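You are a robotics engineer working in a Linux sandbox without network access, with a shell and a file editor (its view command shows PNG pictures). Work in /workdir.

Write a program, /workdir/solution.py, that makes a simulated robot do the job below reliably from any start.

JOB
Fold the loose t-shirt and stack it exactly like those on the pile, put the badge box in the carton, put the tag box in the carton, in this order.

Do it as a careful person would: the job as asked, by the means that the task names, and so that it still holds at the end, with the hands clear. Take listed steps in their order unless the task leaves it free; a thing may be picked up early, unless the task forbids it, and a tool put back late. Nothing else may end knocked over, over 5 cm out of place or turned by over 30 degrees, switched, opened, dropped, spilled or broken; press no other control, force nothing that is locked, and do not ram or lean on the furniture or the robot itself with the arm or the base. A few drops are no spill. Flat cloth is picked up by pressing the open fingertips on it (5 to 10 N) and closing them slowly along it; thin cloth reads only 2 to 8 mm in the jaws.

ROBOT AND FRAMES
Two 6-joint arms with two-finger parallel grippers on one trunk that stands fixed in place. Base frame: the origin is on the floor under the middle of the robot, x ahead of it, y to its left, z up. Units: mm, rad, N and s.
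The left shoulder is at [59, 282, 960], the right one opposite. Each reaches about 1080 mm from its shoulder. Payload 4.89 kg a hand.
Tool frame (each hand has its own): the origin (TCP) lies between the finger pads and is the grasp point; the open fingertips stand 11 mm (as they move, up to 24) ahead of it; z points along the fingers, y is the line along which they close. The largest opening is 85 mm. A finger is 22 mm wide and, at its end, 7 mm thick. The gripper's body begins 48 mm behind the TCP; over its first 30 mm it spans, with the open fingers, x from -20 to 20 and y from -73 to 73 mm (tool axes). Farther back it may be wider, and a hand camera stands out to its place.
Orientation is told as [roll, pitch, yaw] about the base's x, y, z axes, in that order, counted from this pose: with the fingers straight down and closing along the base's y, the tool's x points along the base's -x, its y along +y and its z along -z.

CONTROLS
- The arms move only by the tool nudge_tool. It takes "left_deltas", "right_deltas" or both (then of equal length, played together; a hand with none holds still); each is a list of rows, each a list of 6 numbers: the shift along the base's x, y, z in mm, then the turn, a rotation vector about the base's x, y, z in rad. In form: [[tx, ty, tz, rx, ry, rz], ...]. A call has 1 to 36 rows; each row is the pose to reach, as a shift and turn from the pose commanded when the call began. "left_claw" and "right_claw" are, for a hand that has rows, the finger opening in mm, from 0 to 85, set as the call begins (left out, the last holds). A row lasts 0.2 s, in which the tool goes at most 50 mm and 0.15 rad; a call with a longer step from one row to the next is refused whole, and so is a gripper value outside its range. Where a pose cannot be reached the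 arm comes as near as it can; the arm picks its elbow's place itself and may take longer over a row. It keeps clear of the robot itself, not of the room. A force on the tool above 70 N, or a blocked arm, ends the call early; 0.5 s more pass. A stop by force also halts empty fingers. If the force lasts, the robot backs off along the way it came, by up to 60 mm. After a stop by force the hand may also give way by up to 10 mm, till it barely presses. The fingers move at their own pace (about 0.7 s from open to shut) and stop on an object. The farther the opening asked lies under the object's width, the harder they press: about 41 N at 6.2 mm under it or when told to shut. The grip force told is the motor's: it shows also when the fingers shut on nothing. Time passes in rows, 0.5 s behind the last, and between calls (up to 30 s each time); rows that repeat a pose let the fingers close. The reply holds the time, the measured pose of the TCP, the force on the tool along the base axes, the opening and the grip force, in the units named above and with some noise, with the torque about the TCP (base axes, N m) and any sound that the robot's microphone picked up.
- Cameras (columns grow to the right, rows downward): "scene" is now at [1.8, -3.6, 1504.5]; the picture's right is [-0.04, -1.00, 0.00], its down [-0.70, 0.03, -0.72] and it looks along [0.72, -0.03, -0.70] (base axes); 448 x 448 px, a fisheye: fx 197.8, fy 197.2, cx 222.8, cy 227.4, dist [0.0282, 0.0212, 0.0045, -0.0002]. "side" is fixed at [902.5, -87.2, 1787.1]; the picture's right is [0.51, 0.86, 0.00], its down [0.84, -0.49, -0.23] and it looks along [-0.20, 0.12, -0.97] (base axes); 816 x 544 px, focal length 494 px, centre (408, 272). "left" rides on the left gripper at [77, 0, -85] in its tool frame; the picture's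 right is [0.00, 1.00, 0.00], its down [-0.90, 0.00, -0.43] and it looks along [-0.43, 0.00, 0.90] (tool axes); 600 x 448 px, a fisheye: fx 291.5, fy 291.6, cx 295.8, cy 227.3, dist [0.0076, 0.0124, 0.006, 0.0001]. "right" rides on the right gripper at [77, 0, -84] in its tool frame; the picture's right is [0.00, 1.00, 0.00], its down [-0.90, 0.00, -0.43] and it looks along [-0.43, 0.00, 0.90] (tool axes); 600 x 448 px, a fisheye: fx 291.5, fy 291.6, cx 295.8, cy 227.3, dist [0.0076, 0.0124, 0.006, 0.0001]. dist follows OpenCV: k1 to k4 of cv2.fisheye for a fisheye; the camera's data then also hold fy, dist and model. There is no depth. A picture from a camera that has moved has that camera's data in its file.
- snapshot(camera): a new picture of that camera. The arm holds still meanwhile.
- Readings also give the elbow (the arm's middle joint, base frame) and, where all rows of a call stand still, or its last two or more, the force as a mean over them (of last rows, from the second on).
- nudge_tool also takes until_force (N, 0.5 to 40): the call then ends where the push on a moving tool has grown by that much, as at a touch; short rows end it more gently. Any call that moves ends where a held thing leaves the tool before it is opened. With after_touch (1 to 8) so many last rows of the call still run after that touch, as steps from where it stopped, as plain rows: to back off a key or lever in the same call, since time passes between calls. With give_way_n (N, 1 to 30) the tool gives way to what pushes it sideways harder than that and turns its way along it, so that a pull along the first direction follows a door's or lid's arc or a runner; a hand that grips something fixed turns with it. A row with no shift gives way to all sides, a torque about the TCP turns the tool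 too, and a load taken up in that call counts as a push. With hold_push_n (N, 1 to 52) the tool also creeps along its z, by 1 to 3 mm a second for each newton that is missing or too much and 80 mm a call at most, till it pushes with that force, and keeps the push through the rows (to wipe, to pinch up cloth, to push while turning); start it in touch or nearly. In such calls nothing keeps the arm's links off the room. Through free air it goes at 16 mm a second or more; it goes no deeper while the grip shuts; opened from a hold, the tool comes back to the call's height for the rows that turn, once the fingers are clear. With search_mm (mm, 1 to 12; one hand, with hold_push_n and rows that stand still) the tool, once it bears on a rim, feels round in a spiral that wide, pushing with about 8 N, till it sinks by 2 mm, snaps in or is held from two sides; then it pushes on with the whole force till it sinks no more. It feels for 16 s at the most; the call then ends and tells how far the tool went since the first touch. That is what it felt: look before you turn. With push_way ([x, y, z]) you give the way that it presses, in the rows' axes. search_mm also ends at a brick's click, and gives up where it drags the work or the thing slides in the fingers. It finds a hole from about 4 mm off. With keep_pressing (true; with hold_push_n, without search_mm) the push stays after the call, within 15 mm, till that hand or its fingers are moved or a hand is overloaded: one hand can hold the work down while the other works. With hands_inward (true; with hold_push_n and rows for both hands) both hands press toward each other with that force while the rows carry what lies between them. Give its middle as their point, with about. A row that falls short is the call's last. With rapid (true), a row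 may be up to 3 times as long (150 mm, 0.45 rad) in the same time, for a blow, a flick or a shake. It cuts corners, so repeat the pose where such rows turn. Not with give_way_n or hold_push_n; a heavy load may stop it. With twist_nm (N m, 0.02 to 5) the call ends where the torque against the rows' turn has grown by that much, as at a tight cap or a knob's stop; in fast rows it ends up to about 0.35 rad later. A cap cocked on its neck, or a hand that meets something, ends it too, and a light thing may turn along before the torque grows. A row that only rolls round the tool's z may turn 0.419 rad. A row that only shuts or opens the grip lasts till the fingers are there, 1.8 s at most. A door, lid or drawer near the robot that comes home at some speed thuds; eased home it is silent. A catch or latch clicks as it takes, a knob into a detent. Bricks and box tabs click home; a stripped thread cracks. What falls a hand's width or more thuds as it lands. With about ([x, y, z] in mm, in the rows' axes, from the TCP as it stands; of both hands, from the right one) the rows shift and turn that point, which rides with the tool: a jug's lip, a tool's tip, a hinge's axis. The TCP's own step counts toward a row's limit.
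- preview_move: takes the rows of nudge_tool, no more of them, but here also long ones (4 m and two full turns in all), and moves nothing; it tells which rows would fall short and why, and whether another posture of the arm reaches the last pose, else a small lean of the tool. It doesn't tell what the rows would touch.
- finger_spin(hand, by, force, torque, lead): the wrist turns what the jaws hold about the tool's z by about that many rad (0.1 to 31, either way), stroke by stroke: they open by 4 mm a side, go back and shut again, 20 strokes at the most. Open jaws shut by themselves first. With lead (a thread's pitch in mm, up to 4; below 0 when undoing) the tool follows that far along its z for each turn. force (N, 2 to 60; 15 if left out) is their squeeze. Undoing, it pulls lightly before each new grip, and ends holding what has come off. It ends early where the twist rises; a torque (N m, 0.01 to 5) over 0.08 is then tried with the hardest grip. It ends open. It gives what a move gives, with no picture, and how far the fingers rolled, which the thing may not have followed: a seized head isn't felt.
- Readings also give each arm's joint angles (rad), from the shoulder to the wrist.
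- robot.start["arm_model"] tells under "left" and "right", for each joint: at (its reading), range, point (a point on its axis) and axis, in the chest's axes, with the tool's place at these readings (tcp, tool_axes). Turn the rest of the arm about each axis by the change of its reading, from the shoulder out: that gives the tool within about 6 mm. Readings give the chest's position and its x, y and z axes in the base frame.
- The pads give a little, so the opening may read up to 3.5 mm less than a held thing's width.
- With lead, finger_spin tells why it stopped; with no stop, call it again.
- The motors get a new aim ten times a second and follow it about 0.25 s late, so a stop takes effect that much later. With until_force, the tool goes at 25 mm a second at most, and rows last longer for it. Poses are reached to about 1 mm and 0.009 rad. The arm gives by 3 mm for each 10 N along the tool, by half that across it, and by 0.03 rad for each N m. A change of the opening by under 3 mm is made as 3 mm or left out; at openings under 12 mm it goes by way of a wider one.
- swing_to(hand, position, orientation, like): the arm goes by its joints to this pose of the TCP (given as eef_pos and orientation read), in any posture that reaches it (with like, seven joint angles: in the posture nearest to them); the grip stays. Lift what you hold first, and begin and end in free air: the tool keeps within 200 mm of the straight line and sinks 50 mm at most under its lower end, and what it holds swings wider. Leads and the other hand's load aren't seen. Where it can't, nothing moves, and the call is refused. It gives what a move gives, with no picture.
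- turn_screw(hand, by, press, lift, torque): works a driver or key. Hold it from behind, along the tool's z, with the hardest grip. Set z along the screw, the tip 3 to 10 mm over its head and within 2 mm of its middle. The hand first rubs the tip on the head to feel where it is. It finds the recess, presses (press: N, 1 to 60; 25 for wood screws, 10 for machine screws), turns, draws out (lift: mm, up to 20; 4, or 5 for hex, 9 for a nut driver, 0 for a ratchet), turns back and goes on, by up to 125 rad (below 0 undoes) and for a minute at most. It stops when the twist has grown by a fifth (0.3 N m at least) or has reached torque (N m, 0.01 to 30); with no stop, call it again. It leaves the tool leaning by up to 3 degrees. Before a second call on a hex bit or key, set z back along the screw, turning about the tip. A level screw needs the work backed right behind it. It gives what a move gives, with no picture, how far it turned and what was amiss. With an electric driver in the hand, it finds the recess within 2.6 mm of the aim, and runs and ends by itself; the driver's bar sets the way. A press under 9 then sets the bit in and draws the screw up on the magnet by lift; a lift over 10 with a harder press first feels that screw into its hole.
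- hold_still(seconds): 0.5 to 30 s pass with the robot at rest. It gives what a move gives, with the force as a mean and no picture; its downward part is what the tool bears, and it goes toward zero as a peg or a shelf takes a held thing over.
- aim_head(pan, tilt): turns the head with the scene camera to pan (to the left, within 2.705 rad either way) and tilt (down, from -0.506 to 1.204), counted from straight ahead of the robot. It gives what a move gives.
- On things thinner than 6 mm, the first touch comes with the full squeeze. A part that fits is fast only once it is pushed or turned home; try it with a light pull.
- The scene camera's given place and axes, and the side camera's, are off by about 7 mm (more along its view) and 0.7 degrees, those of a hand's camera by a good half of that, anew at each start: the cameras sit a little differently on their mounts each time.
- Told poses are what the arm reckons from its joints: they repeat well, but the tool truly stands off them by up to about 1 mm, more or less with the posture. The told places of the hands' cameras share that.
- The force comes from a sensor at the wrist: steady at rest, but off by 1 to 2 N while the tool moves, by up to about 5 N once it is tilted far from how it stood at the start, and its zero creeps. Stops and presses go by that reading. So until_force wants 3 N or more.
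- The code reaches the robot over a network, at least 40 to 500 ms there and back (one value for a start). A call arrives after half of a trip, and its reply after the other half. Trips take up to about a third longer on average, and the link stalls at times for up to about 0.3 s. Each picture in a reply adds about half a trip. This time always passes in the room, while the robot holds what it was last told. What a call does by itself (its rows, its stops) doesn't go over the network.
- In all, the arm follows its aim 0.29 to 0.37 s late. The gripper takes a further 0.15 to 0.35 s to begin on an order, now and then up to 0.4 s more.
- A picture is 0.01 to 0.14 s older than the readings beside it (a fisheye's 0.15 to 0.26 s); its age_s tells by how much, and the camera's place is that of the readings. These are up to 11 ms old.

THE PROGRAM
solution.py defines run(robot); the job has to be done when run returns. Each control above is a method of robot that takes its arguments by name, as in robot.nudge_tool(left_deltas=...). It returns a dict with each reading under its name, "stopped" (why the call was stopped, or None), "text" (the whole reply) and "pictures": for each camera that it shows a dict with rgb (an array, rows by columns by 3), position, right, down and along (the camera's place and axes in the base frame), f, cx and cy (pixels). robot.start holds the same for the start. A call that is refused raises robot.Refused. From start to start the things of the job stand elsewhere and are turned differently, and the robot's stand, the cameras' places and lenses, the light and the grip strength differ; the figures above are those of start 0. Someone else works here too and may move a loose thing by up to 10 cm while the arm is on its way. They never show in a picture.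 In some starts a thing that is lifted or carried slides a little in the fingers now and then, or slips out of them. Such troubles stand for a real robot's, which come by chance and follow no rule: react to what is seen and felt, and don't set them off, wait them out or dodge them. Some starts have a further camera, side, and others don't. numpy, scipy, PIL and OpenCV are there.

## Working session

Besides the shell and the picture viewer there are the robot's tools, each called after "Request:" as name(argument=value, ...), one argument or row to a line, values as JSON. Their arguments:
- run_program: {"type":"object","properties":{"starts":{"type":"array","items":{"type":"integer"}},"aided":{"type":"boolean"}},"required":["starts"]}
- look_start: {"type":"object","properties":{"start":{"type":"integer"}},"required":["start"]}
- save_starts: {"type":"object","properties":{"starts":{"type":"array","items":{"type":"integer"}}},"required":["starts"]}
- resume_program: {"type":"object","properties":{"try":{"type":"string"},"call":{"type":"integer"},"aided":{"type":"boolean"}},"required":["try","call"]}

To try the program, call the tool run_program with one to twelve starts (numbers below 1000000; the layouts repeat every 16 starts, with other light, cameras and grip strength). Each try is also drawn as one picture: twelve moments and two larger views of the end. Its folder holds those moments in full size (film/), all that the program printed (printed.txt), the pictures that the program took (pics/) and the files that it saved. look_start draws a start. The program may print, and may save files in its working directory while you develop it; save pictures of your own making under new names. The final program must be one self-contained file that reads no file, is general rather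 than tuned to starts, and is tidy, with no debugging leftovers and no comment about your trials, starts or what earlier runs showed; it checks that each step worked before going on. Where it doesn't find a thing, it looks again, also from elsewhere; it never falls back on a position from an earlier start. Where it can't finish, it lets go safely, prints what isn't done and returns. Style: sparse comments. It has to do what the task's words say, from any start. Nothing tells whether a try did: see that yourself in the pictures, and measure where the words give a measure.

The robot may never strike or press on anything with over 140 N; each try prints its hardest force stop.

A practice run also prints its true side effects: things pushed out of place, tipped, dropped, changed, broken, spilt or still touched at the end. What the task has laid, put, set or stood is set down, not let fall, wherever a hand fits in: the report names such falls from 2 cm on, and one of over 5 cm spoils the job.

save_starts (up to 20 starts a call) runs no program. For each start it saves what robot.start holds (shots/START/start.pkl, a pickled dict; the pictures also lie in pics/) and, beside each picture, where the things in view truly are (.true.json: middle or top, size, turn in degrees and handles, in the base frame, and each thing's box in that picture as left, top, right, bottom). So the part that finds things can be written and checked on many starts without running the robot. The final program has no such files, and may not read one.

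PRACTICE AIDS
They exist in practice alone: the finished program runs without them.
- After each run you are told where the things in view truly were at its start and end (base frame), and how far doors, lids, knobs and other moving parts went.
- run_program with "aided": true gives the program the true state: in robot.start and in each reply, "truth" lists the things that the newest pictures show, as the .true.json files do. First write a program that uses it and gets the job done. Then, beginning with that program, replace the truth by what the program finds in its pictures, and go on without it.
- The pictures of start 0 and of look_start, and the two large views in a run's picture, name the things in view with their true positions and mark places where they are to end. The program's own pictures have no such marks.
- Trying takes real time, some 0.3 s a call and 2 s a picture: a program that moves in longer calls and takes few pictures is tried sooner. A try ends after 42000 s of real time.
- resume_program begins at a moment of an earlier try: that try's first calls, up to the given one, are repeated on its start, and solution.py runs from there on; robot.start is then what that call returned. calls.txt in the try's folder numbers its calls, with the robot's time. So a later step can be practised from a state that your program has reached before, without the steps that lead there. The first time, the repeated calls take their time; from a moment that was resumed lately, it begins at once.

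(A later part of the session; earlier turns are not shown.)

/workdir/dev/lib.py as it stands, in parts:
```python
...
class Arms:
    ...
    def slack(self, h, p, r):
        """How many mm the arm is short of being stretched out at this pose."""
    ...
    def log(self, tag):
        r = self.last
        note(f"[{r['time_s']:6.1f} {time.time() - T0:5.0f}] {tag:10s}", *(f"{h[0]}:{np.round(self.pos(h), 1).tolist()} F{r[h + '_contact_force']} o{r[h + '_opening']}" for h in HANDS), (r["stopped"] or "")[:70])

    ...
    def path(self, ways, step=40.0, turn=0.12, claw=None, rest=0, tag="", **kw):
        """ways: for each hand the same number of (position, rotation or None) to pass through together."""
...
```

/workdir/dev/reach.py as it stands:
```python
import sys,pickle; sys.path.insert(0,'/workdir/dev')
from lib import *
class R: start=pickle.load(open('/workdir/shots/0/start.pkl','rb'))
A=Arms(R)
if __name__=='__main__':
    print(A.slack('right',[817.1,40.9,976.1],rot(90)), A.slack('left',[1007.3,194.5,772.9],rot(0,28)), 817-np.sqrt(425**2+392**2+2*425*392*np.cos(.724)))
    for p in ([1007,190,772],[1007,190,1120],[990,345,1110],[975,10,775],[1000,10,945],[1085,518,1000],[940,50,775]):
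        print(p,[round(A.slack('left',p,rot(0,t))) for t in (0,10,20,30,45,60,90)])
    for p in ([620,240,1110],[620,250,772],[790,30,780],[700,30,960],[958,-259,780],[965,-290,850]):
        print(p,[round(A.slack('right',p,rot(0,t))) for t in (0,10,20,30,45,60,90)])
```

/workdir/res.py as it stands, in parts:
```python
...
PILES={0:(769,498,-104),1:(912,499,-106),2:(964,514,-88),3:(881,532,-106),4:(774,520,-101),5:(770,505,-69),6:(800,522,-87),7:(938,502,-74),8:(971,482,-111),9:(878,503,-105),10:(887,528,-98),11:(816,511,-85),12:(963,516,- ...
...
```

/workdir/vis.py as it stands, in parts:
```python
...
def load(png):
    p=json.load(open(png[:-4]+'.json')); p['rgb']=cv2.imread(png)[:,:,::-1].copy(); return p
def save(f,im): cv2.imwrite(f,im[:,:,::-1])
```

View /tmp/a.png

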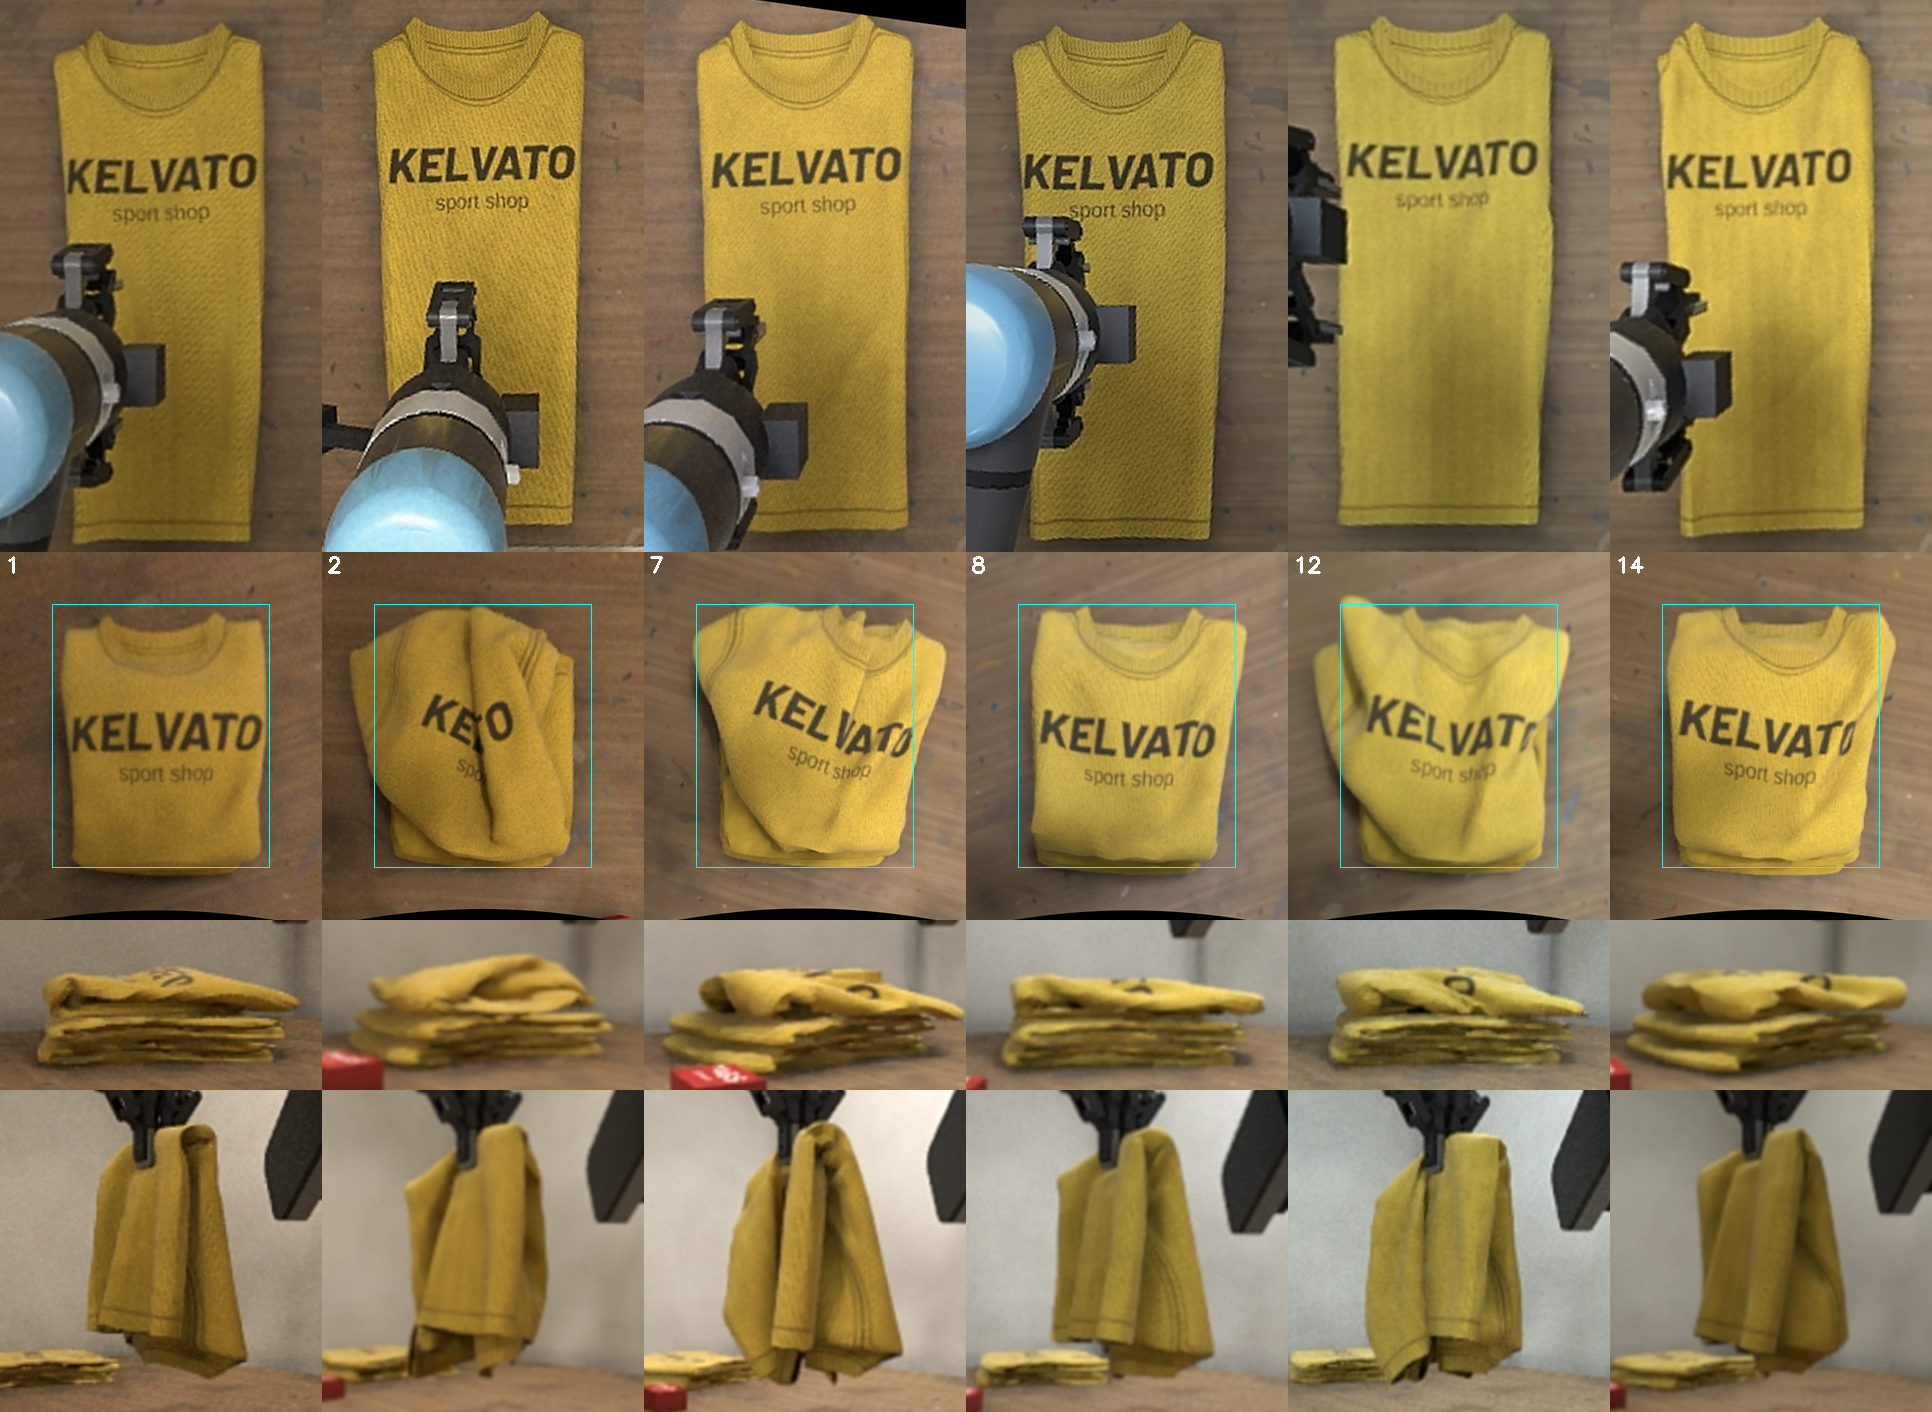

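```bash
cd /workdir
mkdir -p src; cat > src/a_head.py <<'E'
"""Fold the loose t-shirt onto its pile, then put the badge box and the tag box in the carton."""
from itertools import combinations, product

import cv2
import numpy as np
from scipy.optimize import least_squares, minimize
from scipy.spatial.transform import Rotation as Rot

HANDS = ("left", "right")
UP = np.array([0.0, 0.0, 1.0])
DOWN = Rot.from_matrix(np.diag([-1.0, 1.0, -1.0]))
AREA = (450.0, 1350.0, -560.0, 760.0)
HUES = {"shirt": 46.0, "badge box": 217.0, "tag box": 357.0}


class Trouble(Exception):
    pass


def heading(angle):
    a = np.radians(angle)
    return np.array([np.cos(a), np.sin(a), 0.0])


def rot(yaw=0.0, tilt=0.0, towards=0.0):
    """Fingers down, turned by yaw, then leant so that they point a little towards a heading (degrees)."""
    lean = Rot.from_rotvec(-np.radians(tilt) * heading(towards + 90))
    return lean * Rot.from_euler("z", yaw, degrees=True) * DOWN


def wrap(angle, period=360.0):
    return (angle + period / 2) % period - period / 2


E
cat > src/b_view.py <<'E'
class View:
    """A hand camera's picture; mount corrects the camera's told place by a shift and a turn in its own axes."""

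    def __init__(self, hand, picture, mounts):
        self.hand, self.picture, self.mounts = hand, picture, mounts
        self.rgb = np.asarray(picture["rgb"], np.uint8)
        self.told = np.array([picture[k] for k in ("right", "down", "along")], float)

    def pose(self, mount=None):
        m = self.mounts[self.hand] if mount is None else mount
        return self.picture["position"] + m[:3] @ self.told, Rot.from_rotvec(m[3:]).as_matrix() @ self.told

    def local(self, points):
        origin, axes = self.pose()
        return (points - origin) @ axes.T

    def pixels(self, points):
        q, p = self.local(points), self.picture
        r = np.hypot(q[..., 0], q[..., 1]) + 1e-9
        t = np.arctan2(r, q[..., 2])
        t = t * (1 + sum(k * t ** (2 * i + 2) for i, k in enumerate(p["dist"])))
        return np.stack([p["cx"] + p["f"] * t * q[..., 0] / r, p["cy"] + p["fy"] * t * q[..., 1] / r], -1)

    def sample(self, points):
        uv = self.pixels(points).astype(np.float32)
        return cv2.remap(self.rgb, uv[..., 0], uv[..., 1], cv2.INTER_CUBIC)


class Plane:
    """A level grid of points: columns run along a heading, rows to the left of it."""

    def __init__(self, middle, length, width, pitch=1.0, angle=0.0):
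        self.pitch, self.u, self.v = pitch, heading(angle), heading(angle + 90)
        self.origin = np.asarray(middle, float) - length / 2 * self.u - width / 2 * self.v
        self.points = self.place(np.dstack(np.meshgrid(np.arange(length / pitch), np.arange(width / pitch))))

    @classmethod
    def whole(cls, z, pitch):
        x0, x1, y0, y1 = AREA
        return cls([(x0 + x1) / 2, (y0 + y1) / 2, z], x1 - x0, y1 - y0, pitch)

    def place(self, cells):
        cells = np.asarray(cells, float) * self.pitch
        return self.origin + cells[..., :1] * self.u + cells[..., 1:] * self.v


def coloured(rgb, name):
    h, s, v = cv2.split(cv2.cvtColor(rgb.astype(np.float32) / 255, cv2.COLOR_RGB2HSV))
    span, least = (11, 0.5) if name == "shirt" else (16, 0.45)
    return ((np.abs(wrap(h - HUES[name])) < span) & (s > least) & (v > 0.15)).astype(np.uint8)


def blobs(mask, clean=3):
    """Outlines of the mask's patches, largest first."""
    mask = cv2.morphologyEx(mask, cv2.MORPH_OPEN, np.ones((clean, clean), np.uint8))
    found = cv2.findContours(mask, cv2.RETR_EXTERNAL, cv2.CHAIN_APPROX_NONE)[0]
    return sorted((c[:, 0] for c in found), key=cv2.contourArea, reverse=True)


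def detail(rgb):
    grey = np.log(rgb.astype(np.float32).mean(2) + 8)
    return cv2.GaussianBlur(grey, (0, 0), 1.2) - cv2.GaussianBlur(grey, (0, 0), 6)


def rough_height(views):
    """The height at which the pictures agree best on where the cloth is."""
    def agreement(z):
        masks = np.array([coloured(v.sample(Plane.whole(z, 6).points), "shirt") for v in views])
        return masks.min(0).sum() / (masks.max(0).sum() + 1.0)
    return max(np.arange(600.0, 900.0, 5.0), key=agreement)


def calibrate(views, z):
    """Fits both cameras' mounts and the table's height to marks that several pictures show."""
    plane = Plane.whole(z, 1.25)
    flat = [np.clip(128 + 500 * detail(v.sample(plane.points)), 0, 255).astype(np.uint8) for v in views]
    pairs = []
    for i, j in combinations(range(len(views)), 2):
        steep = np.all([np.linalg.norm(plane.points - views[k].pose()[0], axis=2) < 620 for k in (i, j)], 0)
        a = cv2.goodFeaturesToTrack(flat[i], 250, 0.003, 14, mask=steep.astype(np.uint8), blockSize=9)
        if a is None:
            continue
        b = cv2.calcOpticalFlowPyrLK(flat[i], flat[j], a, None, winSize=(25, 25), maxLevel=2)[0]
        back = cv2.calcOpticalFlowPyrLK(flat[j], flat[i], b, None, winSize=(25, 25), maxLevel=2)[0]
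        good = (np.linalg.norm(back - a, axis=2) < 0.3) & (np.linalg.norm(b - a, axis=2) < 20)
        if good.sum() >= 8:
            pairs.append([(views[k], views[k].local(plane.place(c[good]))) for k, c in ((i, a), (j, b))])
    if len(pairs) < 4:
        return z
    scale = np.tile([4.0] * 3 + [0.007] * 3, 2)

    def hit(view, rays, p):
        origin, axes = view.pose((p[:12] * scale).reshape(2, 6)[HANDS.index(view.hand)])
        rays = rays @ axes
        return origin[:2] + rays[:, :2] * ((z + p[12] - origin[2]) / rays[:, 2:])

    def gaps(p):
        return np.concatenate([(hit(*a, p) - hit(*b, p)).ravel() for a, b in pairs])

    p = np.zeros(13)
    for soft in (4.0, 1.5, 0.7, 0.7):
        weight = np.repeat(1 / (1 + (gaps(p).reshape(-1, 2) ** 2).sum(1) / soft ** 2), 2)
        p = least_squares(lambda q: np.concatenate([gaps(q) * weight, 2 * q[:12]]), p).x
    views[0].mounts.update(zip(HANDS, (p[:12] * scale).reshape(2, 6)))
    return z + p[12]


E
cat > dev/t_cal.py <<'E'
import sys,glob,time; sys.path.insert(0,'/workdir')
exec(open('src/a_head.py').read()+open('src/b_view.py').read())
import vis
def views(d,n=3):
    mounts={h:np.zeros(6) for h in HANDS}
    out=[]
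    for k in range(1,n+1):
        for h in HANDS:
            out.append(View(h,vis.load(sorted(glob.glob(f'{d}/pics/*_{h}.png'))[k]),mounts))
    return out
def hem(v,z):
    pl=Plane([700,98.5,z],260,420,0.5); m=coloured(v.sample(pl.points),'shirt')
    c=pl.place(blobs(m)[0])
    mid=c[(c[:,0]>640)&(c[:,0]<800)]; l=np.median(mid[mid[:,1]>98,1]); r=np.median(mid[mid[:,1]<98,1])
    return round((l+r)/2-98.5,1), round(l-r,1), round(np.median(c[(abs(c[:,1]-98)<120)&(c[:,0]<700),0])-610,1)
if __name__=='__main__':
  for d in sorted(glob.glob('runs/008_start*')):
    V=views(d); t=time.time(); z0=rough_height(V[:2]); t1=time.time()
    before=[hem(V[i],747) for i in (0,1,4,5)]
    z=calibrate(V,z0)
    print(d,z0,round(z,1),'t',round(t1-t,1),round(time.time()-t1,1),*[np.round(m*[1,1,1,57,57,57],1) for m in V[0].mounts.values()])
    print('   ',np.array(before).tolist(),'\n   ',np.array([hem(V[i],z+1) for i in (0,1,4,5)]).tolist())
E
python dev/t_cal.py
```

```text
runs/008_start1 750.0 748.6 t 0.5 1.7 [ 2.4  1.5  1.7 -0.2  0.1 -0.5] [-1.4  0.7  2.6  0.1 -0.2 -0.4]
    [[-4.2, 336.5, -1.0], [-0.8, 333.5, -3.5], [-1.0, 336.0, -3.5], [-1.8, 334.5, -2.5]] 
    [[1.0, 333.0, -1.0], [0.0, 332.0, 0.0], [2.5, 331.0, 0.0], [-1.5, 332.0, -0.5]]
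runs/008_start12 745.0 747.7 t 0.4 1.4 [ 2.5 -1.3 -0.9  0.  -0.2 -0.2] [ 1.2  3.1 -6.4 -0.   0.1  0.3]
    [[-3.8, 331.5, 1.5], [-2.5, 324.0, 5.0], [2.0, 327.0, -5.5], [-7.8, 320.5, 6.0]] 
    [[1.8, 329.5, 0.0], [-2.0, 327.0, 2.5], [4.5, 326.0, -0.5], [-5.0, 324.0, 3.0]]
runs/008_start14 755.0 744.3 t 0.4 1.4 [-0.1 -3.7  4.8 -0.  -0.1  0.3] [-0.5  0.5  3.5 -0.1  0.4  0.1]
    [[0.2, 334.5, -3.5], [4.5, 333.0, -3.5], [-2.0, 336.0, -7.0], [-3.5, 330.0, -7.0]] 
    [[1.2, 331.5, -3.0], [0.0, 331.0, -1.5], [2.5, 332.0, -4.0], [-3.5, 328.0, -2.5]]
runs/008_start2 745.0 744.9 t 0.4 1.4 [-1.2  1.2 -6.  -0.2  0.1  0.3] [ 0.1  0.5 -0.7 -0.3  0.2 -0.2]
    [[4.8, 328.5, 4.5], [-0.2, 333.5, 0.5], [2.0, 329.0, 4.0], [-0.2, 335.5, -8.5]] 
    [[-0.2, 333.5, 0.0], [-0.8, 334.5, -1.5], [1.0, 333.0, -1.0], [-1.8, 334.5, -10.0]]
runs/008_start7 760.0 748.7 t 0.4 1.4 [ 2.8 -1.9 -4.5 -0.1 -0.3 -0. ] [ 0.7  2.   8.2  0.1  0.3 -0.4]
    [[-4.8, 332.5, 5.0], [2.0, 339.0, -11.0], [-1.5, 331.0, -6.0], [-2.0, 342.0, -8.0]] 
    [[1.0, 331.0, 0.0], [0.0, 333.0, -2.0], [3.5, 330.0, 0.0], [-1.2, 334.5, -2.5]]
runs/008_start8 745.0 745.3 t 0.5 1.5 [ 0.9 -1.  -0.9  0.   0.   0.2] [-0.2  4.1 -0.1 -0.2  0.3 -0.2]
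    [[2.2, 328.5, 1.5], [2.2, 328.5, -2.5], [5.5, 324.0, 2.0], [-5.2, 326.5, -2.5]] 
    [[2.2, 329.5, 0.5], [1.5, 330.0, 0.0], [5.5, 325.0, 3.0], [-1.5, 327.0, -0.5]]
```

```bash
cd /workdir; cat > dev/t_show.py <<'E'
import sys,glob,json; sys.path.insert(0,'/workdir')
exec(open('src/a_head.py').read()+open('src/b_view.py').read())
import vis
from res import PILES
def truth(k):
    T={}
    for f in glob.glob(f'shots/{k}/**/*.true.json',recursive=True):
        for t in json.load(open(f))['things']: T.setdefault(t['name'],t)
    return T
if __name__=='__main__':
  a=[];b=[]
  for d in sorted(glob.glob('runs/006_start*')):
    k=int(d.split('start')[1]); m={h:np.zeros(6) for h in HANDS}
    L=View('left',vis.load(sorted(glob.glob(f'{d}/pics/*_left.png'))[2]),m); R=View('right',vis.load(sorted(glob.glob(f'{d}/pics/*_right.png'))[2]),m)
    x,y,yaw=PILES[k]; a.append(L.sample(Plane([x,y,782],300,260,1,yaw+90).points))
    c=truth(k)['order carton']; b.append(R.sample(Plane([*c['top'][:2],790],300,240,1,c['yaw']+90).points))
  vis.save('/tmp/a.png',np.vstack([np.hstack(a[:6]),np.hstack(a[6:]),np.hstack(b[:6]),np.hstack(b[6:])]))
E
python dev/t_show.py
```

```text
(no output)
```

View /tmp/a.png

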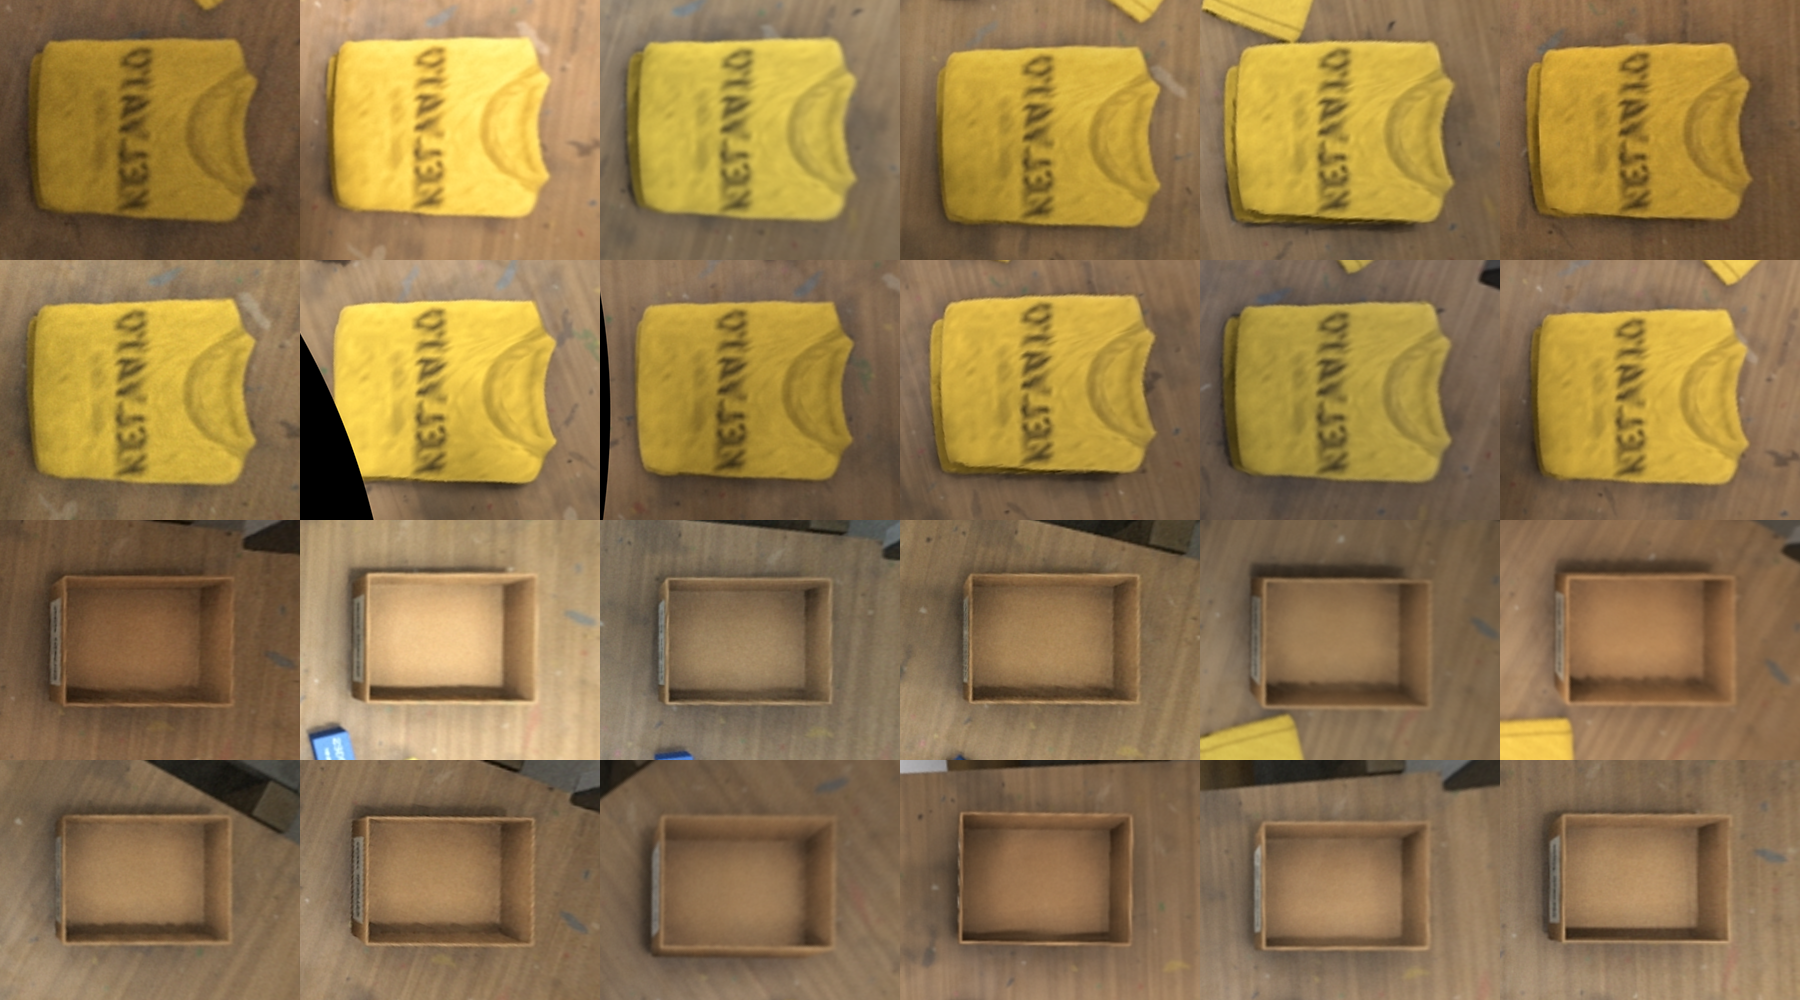

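```bash
cd /workdir; cat > /tmp/t.py <<'E'
import sys; sys.path.insert(0,'/workdir'); sys.path.insert(0,'/workdir/dev')
exec(open('dev/t_show.py').read().split("if __name__")[0])
from reach import A
for h,y in (('right',-300),('right',-150),('right',100),('right',200),('right',300),('left',350),('left',100),('left',-100)):
  print(h,y,[[t,max([x for x in range(500,1200,5) if A.slack(h,[x,y,z],rot(0,t,0))>10],default=0)] for z in (778,880) for t in (0,10,20,30)])
import pickle
s=pickle.load(open('shots/0/start.pkl','rb')); print(s['arm_model']['left']['range'],s['arm_model']['right']['range'])
for d in sorted(glob.glob('runs/006_start*')+glob.glob('runs/008_start*')):
    k=int(d.split('start')[1]); m={h:np.zeros(6) for h in HANDS}; T=truth(k); row=[]
    for h in HANDS:
        v=View(h,vis.load(sorted(glob.glob(f'{d}/pics/*_{h}.png'))[1]),m)
        def col(p,s=20): return np.median(v.sample(Plane(p,s,s,1).points).reshape(-1,3),0)
        def sc(c): r,g,b=c; t=r+g+b+30; return np.array([g-b,b-r,r-g])/t
        row+=[sc(col([720,100,747]))[0],sc(col([1100,100,745]))[0],sc(col(T['order carton']['top']))[0],sc(col([*T['badge box']['centre'][:2],771],36))[1],sc(col([*T['tag box']['centre'][:2],771],36))[2],sc(col(T['order carton']['top']))[2]]
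    print(k,np.round(row,2))
E
python /tmp/t.py
```

```text
right -300 [[0, 965], [10, 1005], [20, 1045], [30, 1075], [0, 950], [10, 995], [20, 1035], [30, 1070]]
right -150 [[0, 930], [10, 975], [20, 1010], [30, 1040], [0, 915], [10, 960], [20, 1000], [30, 1035]]
right 100 [[0, 810], [10, 850], [20, 890], [30, 920], [0, 795], [10, 840], [20, 880], [30, 915]]
right 200 [[0, 730], [10, 770], [20, 810], [30, 840], [0, 710], [10, 755], [20, 800], [30, 835]]
right 300 [[0, 620], [10, 665], [20, 705], [30, 735], [0, 600], [10, 645], [20, 690], [30, 725]]
left 350 [[0, 970], [10, 1010], [20, 1050], [30, 1080], [0, 955], [10, 1000], [20, 1040], [30, 1075]]
left 100 [[0, 915], [10, 955], [20, 995], [30, 1025], [0, 900], [10, 945], [20, 985], [30, 1020]]
left -100 [[0, 810], [10, 850], [20, 890], [30, 920], [0, 795], [10, 840], [20, 880], [30, 915]]
[[-2.96706, 2.96706], [-1.65806, 1.95477], [0.0, 0.0], [0.03491, 2.86234], [-1.15192, 4.76475], [-2.96706, 2.96706], [-3.05433, 3.05433]] [[-2.96706, 2.96706], [-1.65806, 1.95477], [0.0, 0.0], [0.03491, 2.86234], [-1.15192, 4.76475], [-2.96706, 2.96706], [-3.05433, 3.05433]]
1 [0.22 0.1  0.11 0.23 0.27 0.13 0.22 0.1  0.11 0.23 0.32 0.12]
10 [0.17 0.09 0.1  0.2  0.16 0.1  0.13 0.08 0.09 0.22 0.17 0.06]
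12 [0.2  0.07 0.09 0.28 0.21 0.07 0.2  0.07 0.09 0.28 0.24 0.06]
13 [0.22 0.09 0.11 0.23 0.26 0.1  0.21 0.09 0.11 0.27 0.26 0.09]
14 [0.21 0.09 0.1  0.26 0.26 0.09 0.2  0.08 0.1  0.23 0.25 0.08]
2 [0.22 0.1  0.12 0.19 0.32 0.13 0.21 0.09 0.11 0.22 0.26 0.11]
3 [0.22 0.09 0.11 0.22 0.24 0.09 0.2  0.08 0.1  0.23 0.25 0.09]
5 [0.2  0.09 0.1  0.27 0.2  0.09 0.17 0.08 0.1  0.25 0.26 0.09]
6 [0.21 0.08 0.1  0.23 0.24 0.09 0.19 0.08 0.09 0.22 0.23 0.09]
7 [0.21 0.08 0.1  0.31 0.33 0.1  0.21 0.08 0.1  0.23 0.23 0.1 ]
8 [0.19 0.06 0.08 0.29 0.23 0.08 0.2  0.08 0.09 0.24 0.23 0.08]
9 [0.21 0.08 0.1  0.06 0.28 0.1  0.2  0.08 0.09 0.26 0.26 0.08]
1 [0.22 0.1  0.11 0.23 0.27 0.13 0.22 0.1  0.11 0.23 0.32 0.12]
12 [0.2  0.07 0.09 0.28 0.21 0.07 0.2  0.07 0.09 0.29 0.24 0.07]
14 [0.21 0.09 0.1  0.26 0.26 0.09 0.2  0.08 0.1  0.23 0.25 0.08]
2 [0.22 0.1  0.12 0.19 0.32 0.13 0.21 0.09 0.11 0.22 0.26 0.11]
7 [0.21 0.08 0.1  0.31 0.33 0.1  0.21 0.08 0.1  0.23 0.23 0.1 ]
8 [0.19 0.06 0.08 0.3  0.23 0.08 0.2  0.07 0.09 0.24 0.23 0.09]
```

```bash
cd /workdir; cat > /tmp/t.py <<'E'
import sys; sys.path.insert(0,'/workdir'); sys.path.insert(0,'/workdir/dev')
exec(open('dev/t_show.py').read().split("if __name__")[0])
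ims=[]
for d in sorted(glob.glob('runs/006_start*')):
    k=int(d.split('start')[1]); m={h:np.zeros(6) for h in HANDS}; T=truth(k); row=[]
    for h in HANDS[1:]:
        v=View(h,vis.load(sorted(glob.glob(f'{d}/pics/*_{h}.png'))[1]),m)
        def col(p,s=20): return np.median(v.sample(Plane(p,s,s,1).points).reshape(-1,3),0).astype(int).tolist()
        row+=[col([720,100,747]),col([1100,100,745]),col(T['order carton']['top']),col([*T['badge box']['centre'][:2],771],36),col([*T['tag box']['centre'][:2],771],36)]
        ims.append(cv2.resize(v.rgb,None,fx=.75,fy=.75,interpolation=cv2.INTER_AREA))
    print(k,row)
vis.save('/tmp/a.png',np.vstack([np.hstack(ims[i:i+4]) for i in (0,4,8)]))
E
python /tmp/t.py
```

```text
1 [[208, 165, 62], [150, 113, 78], [144, 102, 65], [77, 107, 165], [187, 74, 59]]
10 [[242, 251, 162], [225, 197, 149], [227, 190, 136], [121, 174, 249], [242, 149, 138]]
12 [[214, 197, 91], [145, 128, 99], [155, 129, 93], [81, 124, 204], [180, 89, 81]]
13 [[214, 189, 82], [171, 142, 103], [161, 126, 83], [77, 124, 191], [198, 93, 80]]
14 [[217, 193, 86], [147, 123, 90], [162, 128, 87], [91, 122, 189], [196, 96, 86]]
2 [[255, 225, 99], [171, 134, 95], [191, 142, 93], [109, 148, 222], [235, 110, 97]]
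3 [[230, 205, 92], [157, 130, 95], [169, 133, 90], [93, 122, 195], [201, 96, 88]]
5 [[241, 230, 126], [174, 142, 104], [184, 144, 98], [98, 146, 225], [226, 107, 98]]
6 [[220, 197, 95], [138, 113, 85], [162, 126, 88], [93, 120, 189], [192, 98, 86]]
7 [[227, 188, 78], [165, 133, 97], [160, 120, 81], [86, 109, 178], [204, 105, 84]]
8 [[254, 219, 97], [188, 158, 120], [179, 142, 100], [104, 134, 221], [231, 118, 112]]
9 [[254, 226, 102], [204, 171, 129], [199, 157, 110], [98, 137, 225], [230, 109, 96]]
```

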